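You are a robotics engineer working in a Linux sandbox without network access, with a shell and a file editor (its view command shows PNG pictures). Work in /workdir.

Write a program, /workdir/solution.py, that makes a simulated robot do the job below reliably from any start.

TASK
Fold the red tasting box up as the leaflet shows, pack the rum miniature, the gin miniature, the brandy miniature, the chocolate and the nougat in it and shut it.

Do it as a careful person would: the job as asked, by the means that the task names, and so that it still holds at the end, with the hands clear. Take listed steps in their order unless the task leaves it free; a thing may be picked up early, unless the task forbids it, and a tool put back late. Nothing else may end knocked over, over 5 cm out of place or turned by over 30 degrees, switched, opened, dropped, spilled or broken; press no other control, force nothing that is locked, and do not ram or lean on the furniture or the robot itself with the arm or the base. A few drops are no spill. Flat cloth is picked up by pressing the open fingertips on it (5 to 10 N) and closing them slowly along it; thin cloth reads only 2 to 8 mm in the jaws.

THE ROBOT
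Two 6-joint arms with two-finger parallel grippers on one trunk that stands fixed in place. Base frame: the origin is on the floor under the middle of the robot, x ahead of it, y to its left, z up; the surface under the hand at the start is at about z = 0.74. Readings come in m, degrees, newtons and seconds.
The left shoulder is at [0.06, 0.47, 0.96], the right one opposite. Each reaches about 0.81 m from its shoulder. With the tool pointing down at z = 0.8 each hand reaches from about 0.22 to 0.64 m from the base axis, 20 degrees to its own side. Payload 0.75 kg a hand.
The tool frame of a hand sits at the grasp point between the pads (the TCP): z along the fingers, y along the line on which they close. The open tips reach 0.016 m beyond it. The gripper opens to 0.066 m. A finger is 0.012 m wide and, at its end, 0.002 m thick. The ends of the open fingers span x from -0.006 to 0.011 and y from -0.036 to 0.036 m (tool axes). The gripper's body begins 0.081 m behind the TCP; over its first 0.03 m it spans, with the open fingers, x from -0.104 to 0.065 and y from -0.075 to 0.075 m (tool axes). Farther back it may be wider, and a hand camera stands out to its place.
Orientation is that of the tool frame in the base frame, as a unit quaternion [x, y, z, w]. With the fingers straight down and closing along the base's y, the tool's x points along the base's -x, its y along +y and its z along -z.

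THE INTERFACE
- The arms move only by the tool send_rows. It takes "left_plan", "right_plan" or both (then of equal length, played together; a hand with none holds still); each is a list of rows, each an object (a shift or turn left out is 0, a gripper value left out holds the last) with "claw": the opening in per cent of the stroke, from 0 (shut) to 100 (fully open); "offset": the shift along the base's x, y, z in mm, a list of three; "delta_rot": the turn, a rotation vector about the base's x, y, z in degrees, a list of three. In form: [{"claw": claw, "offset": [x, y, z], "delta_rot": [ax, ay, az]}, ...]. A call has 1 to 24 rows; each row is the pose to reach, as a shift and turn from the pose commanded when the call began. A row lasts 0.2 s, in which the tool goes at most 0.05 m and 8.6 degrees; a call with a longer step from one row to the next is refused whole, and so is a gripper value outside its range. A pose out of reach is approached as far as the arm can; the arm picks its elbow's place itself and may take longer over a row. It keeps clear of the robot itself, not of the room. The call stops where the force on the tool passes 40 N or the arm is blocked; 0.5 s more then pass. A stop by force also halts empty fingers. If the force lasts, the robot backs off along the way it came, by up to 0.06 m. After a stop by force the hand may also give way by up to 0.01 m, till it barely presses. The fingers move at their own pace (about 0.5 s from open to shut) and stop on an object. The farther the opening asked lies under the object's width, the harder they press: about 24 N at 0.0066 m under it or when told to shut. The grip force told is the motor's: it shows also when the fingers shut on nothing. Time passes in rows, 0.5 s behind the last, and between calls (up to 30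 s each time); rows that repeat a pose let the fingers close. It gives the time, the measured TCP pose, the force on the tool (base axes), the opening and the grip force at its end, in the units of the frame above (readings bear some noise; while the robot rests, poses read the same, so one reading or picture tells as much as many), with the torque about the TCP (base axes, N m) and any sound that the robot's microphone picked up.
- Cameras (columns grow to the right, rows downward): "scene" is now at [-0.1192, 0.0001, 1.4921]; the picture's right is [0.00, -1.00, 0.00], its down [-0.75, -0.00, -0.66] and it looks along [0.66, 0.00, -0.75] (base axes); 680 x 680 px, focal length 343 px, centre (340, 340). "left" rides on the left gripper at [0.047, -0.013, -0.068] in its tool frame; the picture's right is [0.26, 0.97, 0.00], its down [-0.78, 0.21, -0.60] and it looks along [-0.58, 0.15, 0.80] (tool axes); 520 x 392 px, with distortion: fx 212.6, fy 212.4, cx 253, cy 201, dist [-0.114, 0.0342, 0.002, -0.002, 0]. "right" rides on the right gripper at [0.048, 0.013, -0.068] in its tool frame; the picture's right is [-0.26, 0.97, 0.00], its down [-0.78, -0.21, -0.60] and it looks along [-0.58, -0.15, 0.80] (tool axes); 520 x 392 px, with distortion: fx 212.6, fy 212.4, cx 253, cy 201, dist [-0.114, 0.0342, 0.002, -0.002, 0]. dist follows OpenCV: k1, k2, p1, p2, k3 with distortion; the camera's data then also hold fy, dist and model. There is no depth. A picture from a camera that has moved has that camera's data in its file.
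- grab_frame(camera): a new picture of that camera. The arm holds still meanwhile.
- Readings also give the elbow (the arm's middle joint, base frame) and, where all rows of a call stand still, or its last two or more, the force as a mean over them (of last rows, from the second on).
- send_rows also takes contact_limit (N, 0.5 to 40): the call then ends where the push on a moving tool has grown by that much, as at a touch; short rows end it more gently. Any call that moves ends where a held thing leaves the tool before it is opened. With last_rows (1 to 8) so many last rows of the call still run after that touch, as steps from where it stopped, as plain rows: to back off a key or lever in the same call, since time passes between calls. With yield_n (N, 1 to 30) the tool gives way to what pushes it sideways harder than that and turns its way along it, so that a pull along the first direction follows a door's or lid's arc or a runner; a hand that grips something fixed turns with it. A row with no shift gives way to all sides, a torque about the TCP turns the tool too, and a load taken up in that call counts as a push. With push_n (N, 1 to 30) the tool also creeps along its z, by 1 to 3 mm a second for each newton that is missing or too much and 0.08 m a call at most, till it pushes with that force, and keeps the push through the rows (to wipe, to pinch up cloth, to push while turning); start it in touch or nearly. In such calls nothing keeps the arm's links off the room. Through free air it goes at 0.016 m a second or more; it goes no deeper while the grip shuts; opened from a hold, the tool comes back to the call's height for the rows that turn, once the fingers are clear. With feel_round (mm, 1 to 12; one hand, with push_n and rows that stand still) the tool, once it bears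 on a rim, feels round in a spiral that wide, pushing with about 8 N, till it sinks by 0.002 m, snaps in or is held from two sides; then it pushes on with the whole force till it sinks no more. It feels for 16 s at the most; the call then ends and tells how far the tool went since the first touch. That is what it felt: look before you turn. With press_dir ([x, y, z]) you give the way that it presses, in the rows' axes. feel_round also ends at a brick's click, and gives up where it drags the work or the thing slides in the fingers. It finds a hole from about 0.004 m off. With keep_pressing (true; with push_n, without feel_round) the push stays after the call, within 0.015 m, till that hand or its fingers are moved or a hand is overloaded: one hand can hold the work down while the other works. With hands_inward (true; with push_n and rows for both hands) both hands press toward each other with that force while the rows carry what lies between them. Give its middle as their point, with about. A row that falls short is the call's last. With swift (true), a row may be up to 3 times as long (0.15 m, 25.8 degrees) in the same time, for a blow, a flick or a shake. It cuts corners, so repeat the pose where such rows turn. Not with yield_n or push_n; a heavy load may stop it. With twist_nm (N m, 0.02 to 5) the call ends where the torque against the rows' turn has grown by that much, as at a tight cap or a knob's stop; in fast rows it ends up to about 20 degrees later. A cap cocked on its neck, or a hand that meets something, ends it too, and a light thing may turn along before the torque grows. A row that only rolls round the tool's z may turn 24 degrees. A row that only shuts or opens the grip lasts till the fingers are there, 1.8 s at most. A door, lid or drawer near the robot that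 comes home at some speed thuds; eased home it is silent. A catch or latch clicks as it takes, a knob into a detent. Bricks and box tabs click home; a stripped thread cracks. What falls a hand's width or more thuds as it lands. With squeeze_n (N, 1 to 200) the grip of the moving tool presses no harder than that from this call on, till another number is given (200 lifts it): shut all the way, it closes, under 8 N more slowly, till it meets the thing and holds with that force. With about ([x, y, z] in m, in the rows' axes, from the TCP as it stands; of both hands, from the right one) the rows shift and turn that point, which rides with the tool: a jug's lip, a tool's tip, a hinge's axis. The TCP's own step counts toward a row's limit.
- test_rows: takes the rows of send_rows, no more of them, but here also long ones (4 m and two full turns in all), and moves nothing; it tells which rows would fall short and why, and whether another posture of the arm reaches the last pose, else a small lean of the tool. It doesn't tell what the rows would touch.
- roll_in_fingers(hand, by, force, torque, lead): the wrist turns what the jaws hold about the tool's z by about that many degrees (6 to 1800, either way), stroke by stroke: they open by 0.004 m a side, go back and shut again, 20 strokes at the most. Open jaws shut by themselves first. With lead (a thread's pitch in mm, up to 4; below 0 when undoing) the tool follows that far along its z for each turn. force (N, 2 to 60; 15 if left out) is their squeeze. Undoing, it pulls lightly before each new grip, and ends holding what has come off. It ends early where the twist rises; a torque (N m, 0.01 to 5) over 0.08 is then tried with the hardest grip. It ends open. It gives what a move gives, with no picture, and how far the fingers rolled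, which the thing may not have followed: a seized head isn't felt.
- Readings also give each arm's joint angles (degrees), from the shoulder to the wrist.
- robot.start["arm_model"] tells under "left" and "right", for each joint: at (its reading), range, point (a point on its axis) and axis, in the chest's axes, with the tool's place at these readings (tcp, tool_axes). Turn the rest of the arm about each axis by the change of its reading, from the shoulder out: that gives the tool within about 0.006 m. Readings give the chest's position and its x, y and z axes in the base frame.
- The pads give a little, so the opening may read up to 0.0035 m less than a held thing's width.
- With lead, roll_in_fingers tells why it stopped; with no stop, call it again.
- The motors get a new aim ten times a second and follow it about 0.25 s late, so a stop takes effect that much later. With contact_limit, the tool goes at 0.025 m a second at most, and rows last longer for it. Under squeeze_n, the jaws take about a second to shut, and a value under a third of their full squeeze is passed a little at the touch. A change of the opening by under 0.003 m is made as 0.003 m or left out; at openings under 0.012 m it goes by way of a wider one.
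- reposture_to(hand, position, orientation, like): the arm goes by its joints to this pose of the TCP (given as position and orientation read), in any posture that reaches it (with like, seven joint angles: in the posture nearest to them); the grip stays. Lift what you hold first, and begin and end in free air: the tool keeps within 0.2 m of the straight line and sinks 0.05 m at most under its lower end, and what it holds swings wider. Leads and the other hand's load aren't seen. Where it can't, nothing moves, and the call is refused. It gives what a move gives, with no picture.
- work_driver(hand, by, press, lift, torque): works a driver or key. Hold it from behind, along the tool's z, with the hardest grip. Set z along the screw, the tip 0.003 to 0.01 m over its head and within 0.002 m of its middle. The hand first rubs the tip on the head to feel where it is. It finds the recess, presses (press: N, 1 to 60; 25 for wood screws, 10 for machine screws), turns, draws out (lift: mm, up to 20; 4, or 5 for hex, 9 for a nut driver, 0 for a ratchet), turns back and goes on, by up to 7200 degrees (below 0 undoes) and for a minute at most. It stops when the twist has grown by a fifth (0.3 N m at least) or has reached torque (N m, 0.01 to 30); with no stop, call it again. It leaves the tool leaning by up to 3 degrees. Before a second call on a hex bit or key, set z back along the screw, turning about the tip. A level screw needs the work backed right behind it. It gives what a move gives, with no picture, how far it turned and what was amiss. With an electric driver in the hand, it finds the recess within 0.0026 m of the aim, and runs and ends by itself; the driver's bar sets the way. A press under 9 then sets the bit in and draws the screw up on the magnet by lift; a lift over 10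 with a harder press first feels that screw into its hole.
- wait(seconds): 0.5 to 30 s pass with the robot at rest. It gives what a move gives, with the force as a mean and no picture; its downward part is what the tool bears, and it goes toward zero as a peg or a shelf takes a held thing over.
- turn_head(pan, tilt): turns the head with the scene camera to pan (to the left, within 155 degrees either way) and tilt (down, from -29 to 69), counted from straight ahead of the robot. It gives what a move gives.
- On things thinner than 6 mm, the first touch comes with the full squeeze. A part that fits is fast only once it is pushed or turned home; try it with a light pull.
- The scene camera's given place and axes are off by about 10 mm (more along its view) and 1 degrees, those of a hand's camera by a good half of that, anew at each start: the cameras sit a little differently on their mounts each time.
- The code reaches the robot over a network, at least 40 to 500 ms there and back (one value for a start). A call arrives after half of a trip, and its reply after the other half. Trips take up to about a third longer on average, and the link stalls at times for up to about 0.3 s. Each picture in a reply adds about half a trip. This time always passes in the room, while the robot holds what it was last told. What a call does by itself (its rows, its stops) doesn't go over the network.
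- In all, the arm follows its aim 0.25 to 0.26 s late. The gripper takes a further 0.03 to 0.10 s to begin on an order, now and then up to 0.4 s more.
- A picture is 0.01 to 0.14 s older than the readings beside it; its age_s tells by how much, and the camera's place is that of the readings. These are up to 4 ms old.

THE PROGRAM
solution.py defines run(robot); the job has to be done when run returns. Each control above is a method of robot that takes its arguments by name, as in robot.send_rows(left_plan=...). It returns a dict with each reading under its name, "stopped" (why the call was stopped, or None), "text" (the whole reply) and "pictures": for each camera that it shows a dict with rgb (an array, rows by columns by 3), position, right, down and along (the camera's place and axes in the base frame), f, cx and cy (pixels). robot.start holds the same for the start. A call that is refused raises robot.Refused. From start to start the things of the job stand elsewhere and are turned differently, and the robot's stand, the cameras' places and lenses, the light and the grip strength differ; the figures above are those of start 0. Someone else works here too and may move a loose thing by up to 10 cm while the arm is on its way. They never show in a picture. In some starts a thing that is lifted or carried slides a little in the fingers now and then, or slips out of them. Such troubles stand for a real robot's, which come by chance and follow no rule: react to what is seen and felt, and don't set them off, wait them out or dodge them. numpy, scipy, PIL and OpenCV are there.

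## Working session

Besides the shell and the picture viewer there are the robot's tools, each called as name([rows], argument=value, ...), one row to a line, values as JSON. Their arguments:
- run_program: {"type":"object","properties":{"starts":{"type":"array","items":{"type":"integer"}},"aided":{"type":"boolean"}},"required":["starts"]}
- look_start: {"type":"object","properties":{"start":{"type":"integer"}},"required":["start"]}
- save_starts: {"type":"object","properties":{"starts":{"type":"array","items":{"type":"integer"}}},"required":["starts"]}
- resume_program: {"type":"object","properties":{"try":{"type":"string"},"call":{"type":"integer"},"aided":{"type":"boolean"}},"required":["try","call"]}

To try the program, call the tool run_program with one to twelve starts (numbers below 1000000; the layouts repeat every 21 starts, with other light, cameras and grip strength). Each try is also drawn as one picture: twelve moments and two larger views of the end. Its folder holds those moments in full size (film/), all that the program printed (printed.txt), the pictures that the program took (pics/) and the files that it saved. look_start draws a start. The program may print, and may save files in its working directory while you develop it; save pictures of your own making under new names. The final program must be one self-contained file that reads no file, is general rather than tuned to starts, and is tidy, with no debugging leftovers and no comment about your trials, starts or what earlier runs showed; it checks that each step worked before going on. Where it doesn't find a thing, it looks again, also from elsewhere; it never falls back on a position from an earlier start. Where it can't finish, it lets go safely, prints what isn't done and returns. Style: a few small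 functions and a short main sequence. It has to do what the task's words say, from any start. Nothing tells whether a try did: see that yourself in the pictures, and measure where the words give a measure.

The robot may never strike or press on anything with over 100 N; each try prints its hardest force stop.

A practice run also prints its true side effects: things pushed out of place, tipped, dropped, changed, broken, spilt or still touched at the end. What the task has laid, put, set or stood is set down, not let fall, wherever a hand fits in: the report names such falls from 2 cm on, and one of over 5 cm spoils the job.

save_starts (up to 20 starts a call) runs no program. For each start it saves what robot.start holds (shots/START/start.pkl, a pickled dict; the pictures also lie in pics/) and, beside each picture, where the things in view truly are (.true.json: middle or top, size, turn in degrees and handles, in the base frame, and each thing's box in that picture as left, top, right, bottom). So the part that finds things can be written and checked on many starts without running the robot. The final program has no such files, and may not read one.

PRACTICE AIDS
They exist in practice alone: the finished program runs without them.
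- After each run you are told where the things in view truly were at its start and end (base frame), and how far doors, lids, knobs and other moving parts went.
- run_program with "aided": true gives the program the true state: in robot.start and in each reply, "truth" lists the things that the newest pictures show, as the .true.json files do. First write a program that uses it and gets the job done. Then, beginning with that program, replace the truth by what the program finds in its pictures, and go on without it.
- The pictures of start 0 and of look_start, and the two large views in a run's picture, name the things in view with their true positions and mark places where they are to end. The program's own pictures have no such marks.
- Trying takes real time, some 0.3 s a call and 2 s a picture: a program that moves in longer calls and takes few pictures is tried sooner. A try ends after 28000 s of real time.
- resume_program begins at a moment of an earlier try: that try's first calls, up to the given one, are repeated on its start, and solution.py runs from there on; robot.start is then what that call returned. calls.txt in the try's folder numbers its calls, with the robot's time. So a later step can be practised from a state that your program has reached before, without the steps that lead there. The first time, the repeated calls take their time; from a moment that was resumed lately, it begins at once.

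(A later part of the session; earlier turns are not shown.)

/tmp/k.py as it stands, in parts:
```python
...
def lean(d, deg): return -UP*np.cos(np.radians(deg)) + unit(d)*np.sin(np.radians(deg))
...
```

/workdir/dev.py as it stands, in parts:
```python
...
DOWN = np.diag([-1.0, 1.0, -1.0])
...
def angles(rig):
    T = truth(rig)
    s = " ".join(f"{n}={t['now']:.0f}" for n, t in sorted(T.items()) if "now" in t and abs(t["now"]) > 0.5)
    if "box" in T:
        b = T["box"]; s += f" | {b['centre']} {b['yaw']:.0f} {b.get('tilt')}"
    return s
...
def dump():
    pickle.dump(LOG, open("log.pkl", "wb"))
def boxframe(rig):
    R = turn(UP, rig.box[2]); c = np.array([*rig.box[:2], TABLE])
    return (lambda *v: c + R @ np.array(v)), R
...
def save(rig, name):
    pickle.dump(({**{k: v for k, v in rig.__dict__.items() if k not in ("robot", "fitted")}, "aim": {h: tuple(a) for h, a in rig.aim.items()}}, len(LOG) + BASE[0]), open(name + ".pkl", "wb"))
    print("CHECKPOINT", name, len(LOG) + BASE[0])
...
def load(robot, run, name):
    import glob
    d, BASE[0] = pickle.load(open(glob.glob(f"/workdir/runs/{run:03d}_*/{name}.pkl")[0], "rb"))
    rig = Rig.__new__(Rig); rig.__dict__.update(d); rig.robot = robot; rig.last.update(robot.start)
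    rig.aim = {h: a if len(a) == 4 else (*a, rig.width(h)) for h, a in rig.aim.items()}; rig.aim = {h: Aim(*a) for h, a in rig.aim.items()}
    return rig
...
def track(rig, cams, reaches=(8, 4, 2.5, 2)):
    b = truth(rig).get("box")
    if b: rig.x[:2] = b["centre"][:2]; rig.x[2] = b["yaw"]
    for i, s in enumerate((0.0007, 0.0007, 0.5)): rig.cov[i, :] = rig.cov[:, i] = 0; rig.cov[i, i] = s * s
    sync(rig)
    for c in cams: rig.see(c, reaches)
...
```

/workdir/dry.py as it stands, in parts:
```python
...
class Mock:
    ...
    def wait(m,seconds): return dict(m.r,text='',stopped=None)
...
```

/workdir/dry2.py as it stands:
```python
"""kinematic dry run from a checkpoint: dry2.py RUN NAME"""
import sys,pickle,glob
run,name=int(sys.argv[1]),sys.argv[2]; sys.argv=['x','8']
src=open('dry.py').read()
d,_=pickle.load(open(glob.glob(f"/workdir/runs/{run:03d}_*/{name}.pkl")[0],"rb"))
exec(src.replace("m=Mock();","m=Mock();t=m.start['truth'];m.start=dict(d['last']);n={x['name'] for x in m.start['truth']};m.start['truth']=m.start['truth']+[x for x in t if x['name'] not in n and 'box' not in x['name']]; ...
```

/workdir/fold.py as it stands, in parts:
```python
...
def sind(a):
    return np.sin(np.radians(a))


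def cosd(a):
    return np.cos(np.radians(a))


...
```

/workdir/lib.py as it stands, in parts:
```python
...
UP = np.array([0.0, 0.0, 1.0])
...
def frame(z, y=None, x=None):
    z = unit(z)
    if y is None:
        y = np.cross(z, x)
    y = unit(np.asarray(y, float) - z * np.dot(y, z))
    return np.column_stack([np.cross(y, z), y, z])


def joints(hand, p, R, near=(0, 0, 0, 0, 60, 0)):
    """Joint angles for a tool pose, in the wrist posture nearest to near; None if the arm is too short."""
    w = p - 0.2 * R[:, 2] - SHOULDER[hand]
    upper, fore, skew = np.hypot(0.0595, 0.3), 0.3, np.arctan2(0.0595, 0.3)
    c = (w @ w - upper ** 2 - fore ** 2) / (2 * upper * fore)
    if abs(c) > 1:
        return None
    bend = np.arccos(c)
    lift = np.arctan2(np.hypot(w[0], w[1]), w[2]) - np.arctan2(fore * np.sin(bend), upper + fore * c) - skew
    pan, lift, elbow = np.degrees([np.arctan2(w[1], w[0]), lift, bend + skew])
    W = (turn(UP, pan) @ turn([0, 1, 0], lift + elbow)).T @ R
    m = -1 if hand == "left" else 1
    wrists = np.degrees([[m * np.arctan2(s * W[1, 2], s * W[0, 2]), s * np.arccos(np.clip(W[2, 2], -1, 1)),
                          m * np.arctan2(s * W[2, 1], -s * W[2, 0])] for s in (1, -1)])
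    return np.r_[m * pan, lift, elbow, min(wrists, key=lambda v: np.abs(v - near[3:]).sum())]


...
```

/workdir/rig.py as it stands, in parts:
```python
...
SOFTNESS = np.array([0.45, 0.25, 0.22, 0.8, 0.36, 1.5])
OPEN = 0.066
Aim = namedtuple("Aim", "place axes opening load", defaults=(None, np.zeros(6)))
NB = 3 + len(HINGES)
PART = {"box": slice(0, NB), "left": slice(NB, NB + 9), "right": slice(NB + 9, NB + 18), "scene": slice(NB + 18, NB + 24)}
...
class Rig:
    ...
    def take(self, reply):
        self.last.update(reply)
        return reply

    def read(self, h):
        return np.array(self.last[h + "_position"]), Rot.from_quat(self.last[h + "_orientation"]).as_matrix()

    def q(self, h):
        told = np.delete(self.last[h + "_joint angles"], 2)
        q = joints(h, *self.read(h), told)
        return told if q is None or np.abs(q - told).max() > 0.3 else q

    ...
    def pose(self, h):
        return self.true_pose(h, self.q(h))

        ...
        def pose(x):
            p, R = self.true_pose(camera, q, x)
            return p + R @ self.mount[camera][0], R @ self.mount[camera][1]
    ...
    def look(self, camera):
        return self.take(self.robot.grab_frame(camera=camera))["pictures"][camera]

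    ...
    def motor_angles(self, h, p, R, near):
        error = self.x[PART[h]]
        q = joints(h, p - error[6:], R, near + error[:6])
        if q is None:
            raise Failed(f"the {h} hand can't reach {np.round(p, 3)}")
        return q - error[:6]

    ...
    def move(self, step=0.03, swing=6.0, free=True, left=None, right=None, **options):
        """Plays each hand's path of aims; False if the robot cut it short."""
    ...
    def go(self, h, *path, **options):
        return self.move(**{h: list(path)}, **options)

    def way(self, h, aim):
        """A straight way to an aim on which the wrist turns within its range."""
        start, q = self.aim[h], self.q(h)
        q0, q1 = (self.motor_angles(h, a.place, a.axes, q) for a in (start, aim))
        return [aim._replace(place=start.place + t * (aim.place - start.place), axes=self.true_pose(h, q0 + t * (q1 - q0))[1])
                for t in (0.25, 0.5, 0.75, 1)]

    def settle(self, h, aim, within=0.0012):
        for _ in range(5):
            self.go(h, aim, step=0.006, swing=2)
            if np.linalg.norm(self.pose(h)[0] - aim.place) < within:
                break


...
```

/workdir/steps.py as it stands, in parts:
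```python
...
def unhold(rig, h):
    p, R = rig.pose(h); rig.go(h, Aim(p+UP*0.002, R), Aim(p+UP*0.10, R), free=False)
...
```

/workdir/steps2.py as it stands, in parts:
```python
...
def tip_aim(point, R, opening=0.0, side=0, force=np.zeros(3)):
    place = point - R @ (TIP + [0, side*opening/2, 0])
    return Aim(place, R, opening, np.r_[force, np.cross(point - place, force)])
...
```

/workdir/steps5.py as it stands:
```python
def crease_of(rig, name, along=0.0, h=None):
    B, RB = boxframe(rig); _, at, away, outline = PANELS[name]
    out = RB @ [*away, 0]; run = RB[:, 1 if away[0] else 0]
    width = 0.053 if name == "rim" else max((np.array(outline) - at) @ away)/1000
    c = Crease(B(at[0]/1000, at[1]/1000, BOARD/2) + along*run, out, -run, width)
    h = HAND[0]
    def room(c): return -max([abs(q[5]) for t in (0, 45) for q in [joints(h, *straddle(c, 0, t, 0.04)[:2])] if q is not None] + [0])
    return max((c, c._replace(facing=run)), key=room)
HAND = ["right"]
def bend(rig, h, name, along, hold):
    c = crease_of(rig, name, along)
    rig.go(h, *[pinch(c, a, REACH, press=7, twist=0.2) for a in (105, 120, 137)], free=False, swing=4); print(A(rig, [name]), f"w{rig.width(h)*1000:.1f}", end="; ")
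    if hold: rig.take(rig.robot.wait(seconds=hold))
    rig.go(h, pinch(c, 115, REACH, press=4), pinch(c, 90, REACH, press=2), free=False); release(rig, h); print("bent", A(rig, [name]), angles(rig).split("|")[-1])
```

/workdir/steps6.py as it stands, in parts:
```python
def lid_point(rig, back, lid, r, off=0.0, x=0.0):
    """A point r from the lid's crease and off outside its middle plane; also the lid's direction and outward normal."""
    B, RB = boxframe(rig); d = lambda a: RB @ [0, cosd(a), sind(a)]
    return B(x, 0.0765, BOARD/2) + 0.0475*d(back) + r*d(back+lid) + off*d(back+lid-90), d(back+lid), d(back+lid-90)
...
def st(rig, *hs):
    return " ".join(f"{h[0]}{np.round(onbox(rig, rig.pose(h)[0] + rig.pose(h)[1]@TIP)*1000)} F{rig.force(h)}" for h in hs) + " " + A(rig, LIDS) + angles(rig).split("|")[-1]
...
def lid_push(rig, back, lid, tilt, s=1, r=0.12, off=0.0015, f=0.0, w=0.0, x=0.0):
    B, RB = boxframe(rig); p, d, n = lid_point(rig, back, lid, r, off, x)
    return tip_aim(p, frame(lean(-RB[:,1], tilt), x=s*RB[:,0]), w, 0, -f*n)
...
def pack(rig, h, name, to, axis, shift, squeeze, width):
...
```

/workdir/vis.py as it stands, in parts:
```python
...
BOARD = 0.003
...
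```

resume_program(try="058_start8", call=547, aided=true)

```text
start 8: the program ran to its end; ended at 1102 s after 23 calls; force stops 0; side effects: tasting box lid is still touched; picture: runs/059_start8/film.png
truly, at the start (base frame, m): red tasting box middle [0.461, -0.058, 0.741], turned 7.0 degrees; rum miniature middle [0.403, -0.472, 0.75], turned -166.0 degrees; red tasting box inside top [0.46, -0.056, 0.743], turned 7.0 degrees; gin miniature middle [0.594, -0.274, 0.75], turned -63.0 degrees; brandy miniature middle [0.32, -0.268, 0.75], turned 177.0 degrees; chocolate middle [0.566, 0.335, 0.749], turned 4.0 degrees; nougat middle [0.46, 0.41, 0.749], turned 108.0 degrees; red tasting box left front ear middle [0.348, -0.175, 0.741], turned to -0.0 degrees (shut 90.0, open 0.0); red tasting box left back ear middle [0.324, 0.026, 0.741], turned to 0.0 degrees (shut 90.0, open 0.0); red tasting box left lid wing middle [0.322, 0.126, 0.741], turned to 0.0 degrees (shut 90.0, open 0.0); red tasting box inner wall middle [0.479, -0.212, 0.741], turned to -0.0 degrees (shut 90.0, open 0.0); red tasting box wall top middle [0.476, -0.185, 0.741], turned to -0.0 degrees (shut 90.0, open 0.0); red tasting box back wall middle [0.449, 0.042, 0.741], turned to -0.0 degrees (shut 90.0, open 0.0); red tasting box lid middle [0.437, 0.137, 0.741], turned to 0.0 degrees (shut 90.0, open 0.0); red tasting box front wall middle [0.473, -0.158, 0.741], turned to -0.0 degrees (shut 90.0, open 0.0); red tasting box left side middle [0.336, -0.073, 0.741], turned to 0.0 degrees (shut 90.0, open 0.0)
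truly, at the end (base frame, m): red tasting box middle [0.373, -0.022, 0.741], turned -3.0 degrees; rum miniature middle [0.427, -0.038, 0.753], turned -3.0 degrees; red tasting box inside top [0.373, -0.02, 0.743], turned -3.0 degrees; gin miniature middle [0.374, -0.033, 0.753], turned -3.0 degrees; brandy miniature middle [0.319, -0.032, 0.753], turned -4.0 degrees; chocolate middle [0.422, 0.029, 0.752], turned -3.0 degrees; nougat middle [0.332, 0.034, 0.752], turned 177.0 degrees; red tasting box lid middle [0.375, 0.006, 0.842], turned to 41.9 degrees (shut 90.0, open 0.0); red tasting box lid flap middle [0.371, -0.062, 0.897], turned to 41.6 degrees (shut 90.0, open 0.0); red tasting box wall top middle [0.369, -0.095, 0.79], turned to 89.3 degrees (shut 90.0, open 0.0); red tasting box front wall middle [0.369, -0.099, 0.766], turned to 89.4 degrees (shut 90.0, open 0.0); red tasting box inner wall middle [0.37, -0.092, 0.766], turned to 89.8 degrees (shut 90.0, open 0.0); red tasting box right lid wing middle [0.475, -0.015, 0.832], turned to 78.1 degrees (shut 90.0, open 0.0); red tasting box left lid wing middle [0.274, -0.004, 0.832], turned to 79.0 degrees (shut 90.0, open 0.0); red tasting box right front ear middle [0.442, -0.099, 0.766], turned to 89.6 degrees (shut 90.0, open 0.0); red tasting box back wall middle [0.378, 0.054, 0.766], turned to 90.6 degrees (shut 90.0, open 0.0)
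truly, parts that move: red tasting box left front ear turns from 90 (shut) to 0 (open) degrees: -0 at the start, -0 to -0 on the way, -0 at the end; red tasting box left back ear turns from 90 (shut) to 0 (open) degrees: 0 at the start, 0 to 0 on the way, 0 at the end; red tasting box left lid wing turns from 90 (shut) to 0 (open) degrees: 0 at the start, 0 to 81.3 on the way, 79 at the end; red tasting box inner wall turns from 90 (shut) to 0 (open) degrees: -0 at the start, -0 to 102.6 on the way, 89.8 at the end; red tasting box wall top turns from 90 (shut) to 0 (open) degrees: -0 at the start, -0 to 89.9 on the way, 89.3 at the end; red tasting box back wall turns from 90 (shut) to 0 (open) degrees: -0 at the start, -1.3 to 90.6 on the way, 90.6 at the end; red tasting box lid turns from 90 (shut) to 0 (open) degrees: 0 at the start, -0.1 to 41.9 on the way, 41.9 at the end; red tasting box front wall turns from 90 (shut) to 0 (open) degrees: -0 at the start, -0 to 90.5 on the way, 89.4 at the end
l[ -1. 196.  86.] F[-0.8  0.9  0.2] -/10/42/80/-/-/- [0.367, 0.003, 0.741] -1 0
l[  1. 153. 144.] F[-0.4  1.5 -4.1] -/13/42/80/-/-/- [0.367, 0.003, 0.741] -1 0
l[  1. 110. 168.] F[ 0.7  0.3 -2.5] -/17/42/80/-/-/- [0.367, 0.003, 0.741] -1 0
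l[ -0.  62. 174.] F[-3.2  4.4  0.7] -/20/42/80/-/-/- [0.367, 0.003, 0.741] -1 0
l[ -1.  31. 162.] F[-3.5  4.9  0.6] -/22/42/80/-/-/- [0.367, 0.003, 0.741] -1 0
l[ -0.  30. 162.] F[-2.7  3.   0.4] 90/21/42/80/81/90/- [0.367, 0.001, 0.741] -2 0
CHECKPOINT a 563
l[  1.  14. 147.] F[-4.4  4.1  1.5] 90/32/42/80/81/90/- [0.367, 0.001, 0.741] -2 0
l[  0.   3. 131.] F[-4.8  8.4  5.1] 90/42/42/80/81/90/- [0.367, 0.001, 0.741] -2 0
l[  5.  -5. 129.] F[-3.9 10.1 14. ] 91/42/42/79/80/90/- [0.37, -0.009, 0.741] -3 0
l[  7. -10. 125.] F[-4.6 10.7 16.8] 91/42/42/79/80/90/- [0.372, -0.017, 0.741] -3 0
l[  9. -15. 124.] F[-5.5 13.5 21.7] 91/42/42/78/79/90/- [0.373, -0.022, 0.741] -3 0
back=91 flap=42 fore+=90 front=89 inner=90 lid=42 rim=89 wing+=78 wing-=79 | [0.373, -0.022, 0.741] -3 0
CHECKPOINT b 570
```

```bash
cd /workdir
cat >> steps6.py <<'E'
def wing_push(rig, e, lid, x, back=0.0):
    B, RB = boxframe(rig); p, d, n = lid_point(rig, 90, lid, 0.105, -0.027, e*x); R = frame(lean(RB[:,1], 50), x=RB[:,1])
    return tip_aim(p - back*R[:,2], R)
E
cat > e43.py <<'E'
def run(robot):
    rig = load(robot, 59, "a"); track(rig, []); h, g = "left", "right"; s = -1
    rig.go(h, lid_push(rig, 90, 32, 45, s, 0.128, f=2.5), lid_push(rig, 90, 43, 45, s, 0.12, f=4), step=0.008, free=False); print(st(rig, h)); save(rig, "a")
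    for e in (-1, 1):
        track(rig, [])
        rig.go(g, *rig.way(g, wing_push(rig, e, 42, 0.122, 0.08))); rig.settle(g, wing_push(rig, e, 42, 0.122), 0.002); print(st(rig, g))
        for x in (0.108, 0.102, 0.096):
            rig.go(g, wing_push(rig, e, 42, x), step=0.004, free=False); print(x, st(rig, g))
        rig.go(g, wing_push(rig, e, 42, 0.122), wing_push(rig, e, 42, 0.122, 0.08), free=False); print(st(rig, h))
    rig.look("scene"); print(angles(rig)); save(rig, "b")
    for l in (50, 60):
        rig.go(h, lid_push(rig, 90, l, 40, s, 0.118, f=4), step=0.008, free=False); print(st(rig, h))
    rig.look("scene"); rig.look("right"); print(angles(rig)); dump()
E
./mk steps.py steps2.py steps3.py steps5.py steps6.py e43.py && python3 dry2.py 59 a 2>&1 | cut -c1-200 | grep -E '!!|dry|Fail|Err|\] \['
```

```text
dry ok 21 calls
```

resume_program(try="059_start8", call=563, aided=true)

```text
start 8: the program ran to its end; ended at 1128 s after 23 calls; force stops 0; side effects: tasting box lid is still touched; picture: runs/060_start8/film.png
truly, at the start (base frame, m): red tasting box middle [0.461, -0.058, 0.741], turned 7.0 degrees; rum miniature middle [0.403, -0.472, 0.75], turned -166.0 degrees; red tasting box inside top [0.46, -0.056, 0.743], turned 7.0 degrees; gin miniature middle [0.594, -0.274, 0.75], turned -63.0 degrees; brandy miniature middle [0.32, -0.268, 0.75], turned 177.0 degrees; chocolate middle [0.566, 0.335, 0.749], turned 4.0 degrees; nougat middle [0.46, 0.41, 0.749], turned 108.0 degrees; red tasting box left front ear middle [0.348, -0.175, 0.741], turned to -0.0 degrees (shut 90.0, open 0.0); red tasting box left back ear middle [0.324, 0.026, 0.741], turned to 0.0 degrees (shut 90.0, open 0.0); red tasting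 box left lid wing middle [0.322, 0.126, 0.741], turned to 0.0 degrees (shut 90.0, open 0.0); red tasting box inner wall middle [0.479, -0.212, 0.741], turned to -0.0 degrees (shut 90.0, open 0.0); red tasting box wall top middle [0.476, -0.185, 0.741], turned to -0.0 degrees (shut 90.0, open 0.0); red tasting box back wall middle [0.449, 0.042, 0.741], turned to -0.0 degrees (shut 90.0, open 0.0); red tasting box lid middle [0.437, 0.137, 0.741], turned to 0.0 degrees (shut 90.0, open 0.0); red tasting box front wall middle [0.473, -0.158, 0.741], turned to -0.0 degrees (shut 90.0, open 0.0); red tasting box left side middle [0.336, -0.073, 0.741], turned to 0.0 degrees (shut 90.0, open 0.0)
truly, at the end (base frame, m): red tasting box middle [0.38, -0.034, 0.741], turned -6.0 degrees; rum miniature middle [0.433, -0.053, 0.753], turned -6.0 degrees; gin miniature middle [0.38, -0.045, 0.753], turned -6.0 degrees; brandy miniature middle [0.325, -0.041, 0.753], turned -7.0 degrees; chocolate middle [0.431, 0.014, 0.752], turned -6.0 degrees; nougat middle [0.341, 0.024, 0.752], turned 174.0 degrees; red tasting box lid middle [0.383, -0.007, 0.842], turned to 41.9 degrees (shut 90.0, open 0.0); red tasting box lid flap middle [0.376, -0.074, 0.897], turned to 41.6 degrees (shut 90.0, open 0.0); red tasting box right lid wing middle [0.481, -0.033, 0.832], turned to 78.4 degrees (shut 90.0, open 0.0); red tasting box left lid wing middle [0.281, -0.011, 0.832], turned to 77.7 degrees (shut 90.0, open 0.0); red tasting box wall top middle [0.372, -0.107, 0.79], turned to 89.3 degrees (shut 90.0, open 0.0); red tasting box back wall middle [0.388, 0.042, 0.766], turned to 90.6 degrees (shut 90.0, open 0.0); red tasting box inner wall middle [0.372, -0.103, 0.766], turned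 to 89.8 degrees (shut 90.0, open 0.0); red tasting box right back ear middle [0.462, 0.031, 0.766], turned to 90.4 degrees (shut 90.0, open 0.0); red tasting box left back ear middle [0.313, 0.047, 0.766], turned to 90.2 degrees (shut 90.0, open 0.0); red tasting box right side middle [0.481, -0.045, 0.766], turned to 89.0 degrees (shut 90.0, open 0.0)
truly, parts that move: red tasting box left front ear turns from 90 (shut) to 0 (open) degrees: -0 at the start, -0 to -0 on the way, -0 at the end; red tasting box left back ear turns from 90 (shut) to 0 (open) degrees: 0 at the start, 0 to 90.2 on the way, 90.2 at the end; red tasting box left lid wing turns from 90 (shut) to 0 (open) degrees: 0 at the start, 0 to 83.3 on the way, 77.7 at the end; red tasting box inner wall turns from 90 (shut) to 0 (open) degrees: -0 at the start, -0 to 102.6 on the way, 89.8 at the end; red tasting box wall top turns from 90 (shut) to 0 (open) degrees: -0 at the start, -0 to 89.9 on the way, 89.3 at the end; red tasting box back wall turns from 90 (shut) to 0 (open) degrees: -0 at the start, -0 to 90.6 on the way, 90.6 at the end; red tasting box lid turns from 90 (shut) to 0 (open) degrees: 0 at the start, 0 to 41.9 on the way, 41.9 at the end; red tasting box front wall turns from 90 (shut) to 0 (open) degrees: -0 at the start, -0 to 90.5 on the way, 89.4 at the end
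l[ -0.  -1. 131.] F[-5.5  8.3  8.6] 91/42/42/80/81/90/- [0.369, -0.004, 0.741] -2 0
CHECKPOINT a 564
r[-123.  -16.  101.] F[-0.3  0.  -2. ] 91/42/42/78/79/-/90 [0.369, -0.005, 0.741] -2 0
0.108 r[-114.  -15.  107.] F[-4.2 -4.9  0. ] 91/42/42/78/79/-/90 [0.369, -0.005, 0.741] -2 0
0.102 r[-113.  -15.  108.] F[-6.2 -4.3  0.3] 90/42/42/78/80/-/90 [0.37, -0.005, 0.741] -3 0
0.096 r[-110.  -13.  109.] F[-7.3 -5.9  1.4] 90/41/42/78/83/-/90 [0.371, -0.005, 0.741] -3 0
l[  0.   3. 131.] F[-0.6  3.7  5.2] 90/41/42/78/82/90/- [0.371, -0.005, 0.741] -3 0
r[122. -13. 110.] F[-5.3 -2.8  1.2] 90/42/42/78/80/90/- [0.371, -0.006, 0.741] -3 0
0.108 r[113. -18. 112.] F[ 7.   4.3 -2.9] 90/41/42/79/80/90/- [0.371, -0.007, 0.741] -4 0
0.102 r[111. -20. 112.] F[ 9.9  2.9 -2.3] 90/41/42/82/80/90/- [0.37, -0.007, 0.741] -4 0
0.096 r[108. -22. 112.] F[ 9.2  3.5 -2.5] 90/41/42/84/80/90/- [0.369, -0.009, 0.741] -5 0
l[ -4.   1. 131.] F[-0.4  2.   5.2] 90/41/42/83/80/90/- [0.369, -0.009, 0.741] -5 0
back=90 flap=42 front=89 hind+=90 hind-=90 inner=90 lid=41 rim=90 wing+=83 wing-=80 | [0.369, -0.009, 0.741] -5 0
CHECKPOINT b 582
l[  2. -10. 129.] F[-5.3 10.7 16.6] 91/42/42/81/79/90/- [0.374, -0.02, 0.741] -6 0
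l[  9. -23. 128.] F[-6.3 14.2 24.7] 91/42/42/79/78/90/- [0.38, -0.034, 0.741] -6 0
back=91 flap=42 hind+=90 hind-=90 inner=90 lid=42 rim=89 side+=89 wing+=78 wing-=78 | [0.38, -0.034, 0.741] -6 0
```

```bash
cd /workdir
cat >> steps6.py <<'E'
def raise_back(rig, h, g):
    B, RB = boxframe(rig); X, Y = RB[:,0], RB[:,1]
    R = frame(lean(Y, 20), x=Y); p = B(0.02, 0.01, BOARD)
    rig.go(g, *rig.way(g, tip_aim(p+UP*0.10, R, 0.04)), tip_aim(p+UP*0.004, R, 0.04)); rig.go(g, tip_aim(p, R, 0.04, 0, -12*UP), free=False)
    track(rig, []); B, RB = boxframe(rig); X, Y = RB[:,0], RB[:,1]
    def onwing(a, s, w, up=0.0, pull=0.0, lid=0):
        p, along, n = lid_point(rig, a, lid, 0.105, 0, -0.0973); u = -n*sind(81) - X*cosd(81); k = 90 - 0.6*a
        b = cosd(k)*along + sind(k)*u
        return tip_aim(p + 0.025*u + up*b, frame(-b, y=s*np.cross(along, u)), w, 0, pull*along)
    s = max((1, -1), key=lambda s: -max(abs(joints(h, *onwing(a, s, 0)[:2])[5]) for a in (0, 45, 90)))
    rig.go(h, *rig.way(h, onwing(0, s, 0.03, 0.06))); rig.settle(h, onwing(0, s, 0.03), 0.002)
    rig.go(h, *[onwing(0, s, 0)]*5, free=False, squeeze_n=16); rig.look("scene")
    for part in ((10, 20, 30), (40, 50, 60), (70, 80, 90)):
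        rig.go(h, *[onwing(a, s, 0, 0, 3) for a in part], free=False, step=0.015); print(st(rig, h))
    rig.go(h, onwing(90, s, 0, 0, 3, 8), free=False); rig.look("scene"); print(st(rig, h), rig.q(h))
    rig.take(rig.robot.wait(seconds=5))
    rig.go(h, *[onwing(a, s, 0) for a in (80, 70, 60, 50)], free=False, step=0.015); print(st(rig, h))
    rig.go(h, *[onwing(50, s, 0.025)]*3, onwing(50, s, 0.025, 0.05), free=False, step=0.015, squeeze_n=200); print(st(rig, h))
def fork(rig, back, lid, tilt, r, w, x=-0.05, roll=25, off=0.0015, f=0.0, side=0.0):
    B, RB = boxframe(rig); X = RB[:,0]; p, d, n = lid_point(rig, back, lid, r, off, x)
    y = X*cosd(roll) + n*sind(roll); z = lean(-RB[:,1], tilt); z = z - X*(z@y)/(X@y)
    return tip_aim(p, frame(z, y=FORK[0]*y), w, FORK[0], -f*n + side*X)
FORK = [1]
E
cat > e44.py <<'E'
def run(robot):
    rig = load(robot, 58, "a"); track(rig, []); h, g = "left", "right"
    raise_back(rig, h, g)
    rig.go(h, *rig.way(h, Aim(np.array([0.33, 0.22, 0.97]), DOWN, OPEN))); unhold(rig, g)
    rig.go(g, *rig.way(g, Aim(np.array([0.33, -0.2, 0.9]), DOWN, OPEN))); rig.look("scene"); track(rig, []); print(angles(rig)); save(rig, "b")
    for name, x in (("rum miniature", 0.054), ("gin miniature", 0), ("brandy miniature", -0.054)):
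        pack(rig, g, name, (x, -0.0155), (0, 1), -0.01, 200, 0.042); track(rig, [])
    rig.go(g, *rig.way(g, Aim(np.array([0.33, -0.3, 0.9]), DOWN, OPEN))); save(rig, "c")
    for name, e in (("chocolate", 1), ("nougat", -1)):
        pack(rig, h, name, (0.046*e, 0.052), (e, 0), -0.02, 6, 0.036); track(rig, [])
    rig.go(h, *rig.way(h, Aim(np.array([0.35, 0.33, 0.97]), DOWN, OPEN))); rig.look("scene"); save(rig, "d"); dump()
E
./mk steps.py steps2.py steps3.py steps5.py steps6.py e44.py && python3 dry2.py 58 a 2>&1 | cut -c1-200 | grep -E '!!|dry|Fail|Err|\] \[|0 \['
```

```text
  File "/workdir/dry2.py", line 6, in <module>
    raise Failed(f"the {h} hand can't reach {np.round(p, 3)}")
<run_path>.Failed: the left hand can't reach [0.262 0.025 0.898]
```

```bash
cd /workdir && sed -i 's/k = 90 - 0.6\*a$/k = 90 - 0.62*a - 0.5*lid/; s/onwing(90, s, 0, 0, 3, 8)/onwing(90, s, 0, 0, 3, 6)/' steps6.py && ./mk steps.py steps2.py steps3.py steps5.py steps6.py e44.py && python3 dry2.py 58 a 2>&1 | cut -c1-200 | grep -E '!!|dry|Fail|Err|\] \[|0 \['
```

```text
l[-101.   34.  159.] F[ 2.2 -1.5  0.5] -/-/82/-/81/85/- [0.365, 0.002, 0.742] 0 0 [ 72.4959  62.0452  23.2787 -21.1707 125.1352 -38.8199]
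dry ok 112 calls
```

```bash
cd /workdir && sed -i 's/k = 90 - 0.62\*a - 0.5\*lid/k = 90 - 0.67*a - lid/; s/onwing(90, s, 0, 0, 3, 6)/onwing(90, s, 0, 0, 3, 3)/' steps6.py && ./mk steps.py steps2.py steps3.py steps5.py steps6.py e44.py && python3 dry2.py 58 a 2>&1 | cut -c1-200 | grep -E '!!|dry|Fail|Err|\] \[|0 \['
```

```text
l[-104.   38.  161.] F[ 2.2 -1.5  0.5] -/-/82/-/81/85/- [0.365, 0.002, 0.742] 0 0 [ 71.38    49.6259  44.0865 -15.5756 110.3827 -34.4902]
dry ok 112 calls
```

resume_program(try="058_start8", call=392, aided=true)

```text
start 8: the program ran to its end; ended at 1067 s after 156 calls; force stops 0; side effects: none; picture: runs/061_start8/film.png
truly, at the start (base frame, m): red tasting box middle [0.461, -0.058, 0.741], turned 7.0 degrees; rum miniature middle [0.403, -0.472, 0.75], turned -166.0 degrees; red tasting box inside top [0.46, -0.056, 0.743], turned 7.0 degrees; gin miniature middle [0.594, -0.274, 0.75], turned -63.0 degrees; brandy miniature middle [0.32, -0.268, 0.75], turned 177.0 degrees; chocolate middle [0.566, 0.335, 0.749], turned 4.0 degrees; nougat middle [0.46, 0.41, 0.749], turned 108.0 degrees; red tasting box left front ear middle [0.348, -0.175, 0.741], turned to -0.0 degrees (shut 90.0, open 0.0); red tasting box left back ear middle [0.324, 0.026, 0.741], turned to 0.0 degrees (shut 90.0, open 0.0); red tasting box left lid wing middle [0.322, 0.126, 0.741], turned to 0.0 degrees (shut 90.0, open 0.0); red tasting box inner wall middle [0.479, -0.212, 0.741], turned to -0.0 degrees (shut 90.0, open 0.0); red tasting box wall top middle [0.476, -0.185, 0.741], turned to -0.0 degrees (shut 90.0, open 0.0); red tasting box back wall middle [0.449, 0.042, 0.741], turned to -0.0 degrees (shut 90.0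, open 0.0); red tasting box lid middle [0.437, 0.137, 0.741], turned to 0.0 degrees (shut 90.0, open 0.0); red tasting box front wall middle [0.473, -0.158, 0.741], turned to -0.0 degrees (shut 90.0, open 0.0); red tasting box left side middle [0.336, -0.073, 0.741], turned to 0.0 degrees (shut 90.0, open 0.0)
truly, at the end (base frame, m): red tasting box middle [0.366, 0.002, 0.741], turned 0.0 degrees; rum miniature middle [0.421, -0.013, 0.753], turned 0.0 degrees; red tasting box inside top [0.366, 0.003, 0.743], turned 0.0 degrees; gin miniature middle [0.367, -0.011, 0.753], turned 0.0 degrees; brandy miniature middle [0.314, -0.013, 0.753], turned 0.0 degrees; chocolate middle [0.416, 0.054, 0.752], turned 0.0 degrees; nougat middle [0.326, 0.052, 0.762], turned -180.0 degrees; red tasting box lid flap middle [0.366, 0.21, 0.886], turned to 81.3 degrees (shut 90.0, open 0.0); red tasting box lid middle [0.366, 0.167, 0.821], turned to 0.1 degrees (shut 90.0, open 0.0); red tasting box left lid wing middle [0.266, 0.158, 0.837], turned to 80.6 degrees (shut 90.0, open 0.0); red tasting box right lid wing middle [0.466, 0.158, 0.837], turned to 80.1 degrees (shut 90.0, open 0.0); red tasting box wall top middle [0.366, -0.072, 0.79], turned to 76.4 degrees (shut 90.0, open 0.0); red tasting box front wall middle [0.366, -0.075, 0.766], turned to 89.6 degrees (shut 90.0, open 0.0); red tasting box inner wall middle [0.366, -0.068, 0.768], turned to 102.5 degrees (shut 90.0, open 0.0); red tasting box back wall middle [0.366, 0.096, 0.758], turned to 41.9 degrees (shut 90.0, open 0.0); red tasting box left back ear middle [0.291, 0.077, 0.766], turned to 85.3 degrees (shut 90.0, open 0.0)
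truly, parts that move: red tasting box left front ear turns from 90 (shut) to 0 (open) degrees: -0 at the start, -0 to -0 on the way, -0 at the end; red tasting box left back ear turns from 90 (shut) to 0 (open) degrees: 0 at the start, 0 to 85.3 on the way, 85.3 at the end; red tasting box left lid wing turns from 90 (shut) to 0 (open) degrees: 0 at the start, 0 to 82.9 on the way, 80.6 at the end; red tasting box inner wall turns from 90 (shut) to 0 (open) degrees: -0 at the start, -0 to 102.6 on the way, 102.5 at the end; red tasting box wall top turns from 90 (shut) to 0 (open) degrees: -0 at the start, -0 to 78.2 on the way, 76.4 at the end; red tasting box back wall turns from 90 (shut) to 0 (open) degrees: -0 at the start, -0.7 to 90.5 on the way, 41.9 at the end; red tasting box lid turns from 90 (shut) to 0 (open) degrees: 0 at the start, -0.1 to 0.1 on the way, 0.1 at the end; red tasting box front wall turns from 90 (shut) to 0 (open) degrees: -0 at the start, -0 to 89.9 on the way, 89.6 at the end
l[-99. 197.  98.] F[-4.6  6.9  0.1] 23/-/82/-/83/85/- [0.365, 0.003, 0.741] 0 0
l[-100.  127.  147.] F[-4.   7.8 -2.1] 56/-/82/-/82/87/- [0.366, 0.003, 0.741] 0 0
l[-101.   45.  152.] F[-6.6 12.1 -3.4] 90/-/82/-/81/90/- [0.366, 0.003, 0.741] 0 0
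l[-101.   41.  151.] F[-7.  14.8 -4. ] 90/-/82/-/81/90/- [0.366, 0.003, 0.741] 0 0 [ 71.636   51.3383  43.5432 -17.4421 111.2434 -31.2898]
l[-101.  144.  140.] F[-0.3 -4.3  0.9] 49/-/81/-/81/86/- [0.366, 0.002, 0.741] 0 0
l[-103.  132.  185.] F[-1.2 -0.2 -3.5] 42/-/-/-/81/86/- [0.366, 0.002, 0.741] 0 0
back=42 flap=81 fore+=90 front=90 inner=102 rim=76 wing+=80 wing-=81 | [0.366, 0.002, 0.741] 0 0
CHECKPOINT b 414
rum miniature w41.3 w41.3 r[ 54. -25.  11.] F[1.1 0.5 0.2] 42/0/81/-/-/86/- [0.366, 0.002, 0.741] 0 0
   at (array([ 55., -15.,  13.]), 0.0, 0)
gin miniature w41.3 w41.3 r[  1. -24.  11.] F[-2.2 -3.5  0.1] 42/-/81/-/-/86/- [0.366, 0.002, 0.741] 0 0
   at (array([  2., -13.,  13.]), 0.0, 0)
brandy miniature w41.3 w41.3 r[-53. -25.  11.] F[-1.3 -1.9  4.3] 42/-/81/-/-/86/85 [0.366, 0.002, 0.741] 0 0
   at (array([-52., -14.,  13.]), 0.0, 0)
CHECKPOINT c 492
chocolate w35.6 w35.6 l[28. 51. 14.] F[ 0.3 -1.   1.1] 42/0/-/80/-/86/85 [0.366, 0.002, 0.741] 0 0
   at (array([50., 52., 12.]), 0.0, 0)
nougat w35.0 w35.3 l[-22.  48.  19.] F[-0.2  2.2  7.7] 42/0/-/-/-/86/85 [0.366, 0.002, 0.741] 0 0
   at (array([-40.,  50.,  22.]), -180.0, 13)
CHECKPOINT d 548
```

```bash
cd /workdir
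sed -i 's/x=-0.05, roll=25/x=-0.052, roll=30/' steps6.py
cat > e45.py <<'E'
def flap_push(rig, lid, flap, tilt=50, r=0.024, off=0.0015, f=0.0):
    B, RB = boxframe(rig); p, d, n = lid_point(rig, 90, lid, 0.1443)
    u, m = d*cosd(flap) - n*sind(flap), n*cosd(flap) + d*sind(flap)
    return tip_aim(p + r*u + off*m, frame(lean(RB[:,1], tilt), x=RB[:,1]), 0, 0, -f*m)
def run(robot):
    rig = load(robot, 61, "d"); track(rig, []); h, g = "left", "right"
    B, RB = boxframe(rig); X, Y = RB[:,0], RB[:,1]
    R = frame(lean(Y, 40), x=Y); p = B(0, -0.03, 0.023)
    rig.go(g, *rig.way(g, tip_aim(p+UP*0.08-0.03*Y, R)), tip_aim(p+UP*0.004, R)); rig.go(g, tip_aim(p, R, 0, 0, -10*UP), free=False)
    FORK[0] = -1
    a = fork(rig, 42, 0, 68, 0.15, OPEN, off=0.045)
    rig.go(h, *rig.way(h, Aim(a.place + 0.07*UP + 0.03*Y, a.axes, OPEN)), a); rig.settle(h, fork(rig, 42, 0, 68, 0.092, OPEN, off=0.012), 0.002); rig.look("scene"); print(st(rig, h))
    for part in ([(48, 0, 68, 0.094), (60, 3, 68, 0.1)], [(75, 6, 62, 0.107), (88, 10, 55, 0.113)], [(90, 22, 48, 0.116)]):
        rig.go(h, *[fork(rig, b, l, t, r, OPEN, f=3) for b, l, t, r in part], step=0.012, free=False); print(st(rig, h))
    rig.take(robot.wait(seconds=3)); p, R = rig.pose(g); rig.go(g, Aim(p+0.004*UP, R), Aim(p+0.05*UP-0.04*Y, R), Aim(p+0.06*UP-0.12*Y, R), free=False)
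    rig.go(h, fork(rig, 90, 32, 45, 0.112, OPEN, f=3), step=0.012, free=False)
    rig.look("scene"); print(st(rig, h)); track(rig, []); save(rig, "a")
    rig.go(g, *rig.way(g, wing_push(rig, 1, 32, 0.122, 0.08))); rig.settle(g, wing_push(rig, 1, 32, 0.122), 0.002)
    def wp(l, x): return wing_push(rig, 1, l, x)._replace(load=np.r_[-2.5*X, 0, 0, 0])
    rig.move(left=[fork(rig, 90, 32, 45, 0.112, 0.048, f=3, side=2)]*4, right=[wp(32, 0.099)], step=0.006, free=False); print(st(rig, h, g))
    for l in (40, 48, 56):
        rig.move(left=[fork(rig, 90, l, 45, 0.112, 0.048, f=3, side=2)], right=[wp(l, 0.099)], step=0.006, free=False); print(st(rig, h, g))
    rig.move(left=[fork(rig, 90, 56, 45, 0.112, OPEN, f=3)]*3, right=[wing_push(rig, 1, 56, 0.122), wing_push(rig, 1, 56, 0.122, 0.08)], free=False); print(st(rig, h))
    rig.look("scene"); track(rig, []); save(rig, "b")
    rig.go(h, fork(rig, 90, 62, 35, 0.105, OPEN, x=-0.03, roll=15, f=3), fork(rig, 90, 68, 30, 0.1, 0.05, x=0.02, roll=0, f=3), step=0.008, free=False); print(st(rig, h)); track(rig, [])
    rig.go(g, *rig.way(g, flap_push(rig, 68, 81, off=0.05))); rig.settle(g, flap_push(rig, 68, 81, off=0.006), 0.002); rig.look("scene"); save(rig, "c")
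    rig.go(g, flap_push(rig, 68, 95, f=3), flap_push(rig, 68, 110, f=5), step=0.004, free=False); print(st(rig, h, g))
    for l, fl in ((73, 110), (78, 104)):
        rig.move(left=[fork(rig, 90, l, 30, 0.1, 0.05, x=0.02, roll=0, f=4)], right=[flap_push(rig, l, fl, r=0.02, f=4)], step=0.004, free=False); print(st(rig, h, g))
    rig.go(g, flap_push(rig, 78, 100, r=0.015, off=0.02), flap_push(rig, 70, 90, off=0.08), free=False); print(st(rig, h)); rig.look("scene"); save(rig, "d")
    for l, f in ((84, 5), (90, 7), (90, 13)):
        rig.go(h, fork(rig, 90, l, 25, 0.11, 0.05, x=0.02, roll=0, f=f), step=0.004, free=False); print(st(rig, h))
    rig.take(robot.wait(seconds=3)); unhold(rig, h); rig.take(robot.wait(seconds=3)); rig.look("scene"); print(angles(rig)); dump()
E
./mk steps.py steps2.py steps3.py steps5.py steps6.py e45.py && python3 dry2.py 61 d 2>&1 | cut -c1-200 | grep -E '!!|dry|Fail|Err|\] \[|0 \['
```

```text
!! call 10 left [ 63.  10. 135. 179.  25.  -3.] 6.0
!! call 10 left [  64.   11.  132. -174.   21.  -10.] 353.0
!! call 22 left [ 65.  26. 108. -13.   5. 168.] 263.0
dry ok 34 calls
```

```bash
cd /workdir && python3 - <<'E'
s=open('e45.py').read()
s=s.replace("fork(rig, 42, 0, 68, 0.15, OPEN, off=0.045)","fork(rig, 42, 0, 68, 0.15, OPEN, roll=0, off=0.045)").replace("fork(rig, 42, 0, 68, 0.092, OPEN, off=0.012)","fork(rig, 42, 0, 68, 0.092, OPEN, roll=0, off=0.012)")
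s=s.replace("([(48, 0, 68, 0.094), (60, 3, 68, 0.1)], [(75, 6, 62, 0.107), (88, 10, 55, 0.113)], [(90, 22, 48, 0.116)])","([(48, 0, 68, 0.094), (60, 3, 64, 0.1)], [(75, 6, 52, 0.107), (88, 10, 38, 0.113)], [(90, 22, 22, 0.116)])")
s=s.replace("fork(rig, b, l, t, r, OPEN, f=3)","fork(rig, b, l, t, r, OPEN, roll=0, f=3)")
s=s.replace("    rig.take(robot.wait(seconds=3)); p, R = rig.pose(g)","    rig.go(h, fork(rig, 90, 24, 10, 0.115, OPEN, f=3), free=False); p, R = rig.pose(g)")
s=s.replace("32, 45,","32, 10,").replace("l, 45,","l, 10,").replace("56, 45,","56, 10,").replace("62, 35,","62, 15,").replace("68, 30,","68, 20,").replace("l, 30,","l, 20,").replace("l, 25,","l, 15,").replace("FORK[0] = -1","FORK[0] = FK")
for k in (1,-1):
    open('e45.py','w').write(s.replace("FK",str(k)))
    import os; os.system("./mk steps.py steps2.py steps3.py steps5.py steps6.py e45.py && python3 dry2.py 61 d 2>&1 | cut -c1-200 | grep -E '!!|dry|Fail|Err'; python3 -c \"import pickle,numpy as np;print(np.array([l[0]['left_joint angles'] for l in pickle.load(open('/tmp/dry/log.pkl','rb')) if 'left_joint angles' in l[0]])[[4,6,7,8,9,11,17,20,30]].round())\"")
E
```

```text
!! call 3 left [ 36. -28. 162.  -4.  -8. -19.] 107.0
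!! call 3 left [ 30. -27. 163. -53. -14.  24.] 49.0
!! call 10 left [  61.   21.   94. -179.  -48.  152.] 9.0
!! call 10 left [ 63.  22.  93. 175. -48. 162.] 354.0
!! call 10 left [ 66.  24.  90. 164. -51. 180.] 9.0
!! call 10 left [  68.   25.   88.  160.  -53. -173.] 353.0
!! call 21 left [  69.   35.   83.  153.  -47. -178.] 9.0
!! call 21 left [ 66.  35.  82. 161. -46. 171.] 349.0
!! call 21 left [ 58.  39.  76. 178. -49. 149.] 4.0
!! call 21 left [  57.   40.   74. -179.  -50.  146.] 357.0
!! call 21 left [  55.   41.   73. -176.  -52.  142.] 4.0
!! call 30 left [  55.   47.   66. -176.  -55.  142.] 2.0
!! call 30 left [  56.   48.   64. -177.  -57.  143.] 2.0
!! call 30 left [  56.   49.   62. -178.  -58.  144.] 2.0
!! call 30 left [  56.   51.   60. -178.  -60.  145.] 2.0
!! call 31 left [  56.   51.   61. -178.  -59.  144.] 1.0
!! call 31 left [  56.   52.   61. -178.  -59.  144.] 1.0
!! call 31 left [  56.   52.   61. -178.  -58.  144.] 0.0
!! call 32 left [  56.   52.   62. -178.  -58.  144.] 0.0
!! call 32 left [  56.   53.   62. -178.  -59.  144.] 0.0
!! call 33 left [  56.   53.   60. -180.  -60.  145.] 2.0
!! call 33 left [ 55.  54.  59. 179. -61. 145.] 359.0
!! call 33 left [ 55.  55.  59. 177. -62. 145.] 2.0
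!! call 33 left [ 55.  51.  58. 177. -65. 146.] 4.0
!! call 33 left [ 55.  49.  57. 177. -68. 146.] 3.0
!! call 33 left [ 55.  47.  55. 177. -71. 146.] 3.0
!! call 33 left [ 55.  46.  53. 177. -75. 146.] 4.0
dry ok 33 calls
[[  22.   25.    0.  145.  -75.  -65.   12.]
 [  32.   12.    0.  140.  -78.  -53.   30.]
 [  52.   12.    0.  113. -143.  -33.  112.]
 [  59.   21.    0.   94. -173.  -49.  143.]
 [  69.   27.    0.   85.  156.  -56. -165.]
 [  71.   30.    0.   84.  151.  -55. -162.]
 [  72.   35.    0.   81.  143.  -53. -162.]
 [  54.   42.    0.   71. -173.  -53.  139.]
 [  56.   52.    0.   61. -178.  -58.  144.]]
!! call 10 left [  67.   22.   93.  -12.   49. -179.] 352.0
!! call 21 left [ 70.  32.  88. -21.  43. 179.] 352.0
dry ok 33 calls
[[  21.   28.    0.  144.  102.   65.   11.]
 [  31.   14.    0.  140.  102.   55.   28.]
 [  51.   11.    0.  116.   47.   34.  102.]
 [  58.   19.    0.   97.   17.   48.  135.]
 [  69.   24.    0.   91.  -16.   51. -170.]
 [  71.   26.    0.   90.  -21.   49. -167.]
 [  72.   31.    0.   87.  -29.   48. -167.]
 [  53.   41.    0.   74.   16.   53.  132.]
 [  55.   50.    0.   65.   11.   57.  137.]]
```

```bash
cd /workdir && python3 - <<'E'
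s=open('rig.py').read()
s=s.replace("""        q0, q1 = (self.motor_angles(h, a.place, a.axes, q) for a in (start, aim))
""","""        q0, q1 = (self.motor_angles(h, a.place, a.axes, near) for a, near in ((start, q), (aim, UPRIGHT)))
""").replace("OPEN = 0.066\n","OPEN = 0.066\nUPRIGHT = np.array([0, 0, 0, 0, 999, 0])\n")
open('rig.py','w').write(s)
s=open('lib.py').read()
s=s.replace("key=lambda v: np.abs(v - near[3:]).sum())","key=lambda v: np.square(v - near[3:]).sum())")
open('lib.py','w').write(s)
E
sed -i 's/0, 999, 0/0, 9999, 0/' rig.py; sed -i 's/FORK\[0\] = -1/FORK[0] = 1/' e45.py; ./mk steps.py steps2.py steps3.py steps5.py steps6.py e45.py && python3 dry2.py 61 d 2>&1 | cut -c1-200 | grep -E '!!|dry|Fail|Err'; python3 -c "import pickle,numpy as np;print(np.array([l[0]['left_joint angles'] for l in pickle.load(open('/tmp/dry/log.pkl','rb')) if 'left_joint angles' in l[0]])[[2,4,6,7,8,9,11,17,20,30]].round())"
```

```text
dry ok 35 calls
[[  -1.    1.    0.  151.   75.   69. -148.]
 [  22.   25.    0.  145.  105.   63. -168.]
 [  22.   26.    0.  144.  104.   64. -168.]
 [  22.   26.    0.  144.  104.   64. -168.]
 [  32.   12.    0.  140.  102.   53. -150.]
 [  52.   12.    0.  113.   36.   33.  -68.]
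 [  69.   27.    0.   85.  -25.   56.   16.]
 [  69.   28.    0.   85.  -29.   54.   16.]
 [  73.   37.    0.   80.  -40.   53.   17.]
 [  54.   45.    0.   70.    7.   52.  -41.]]
```

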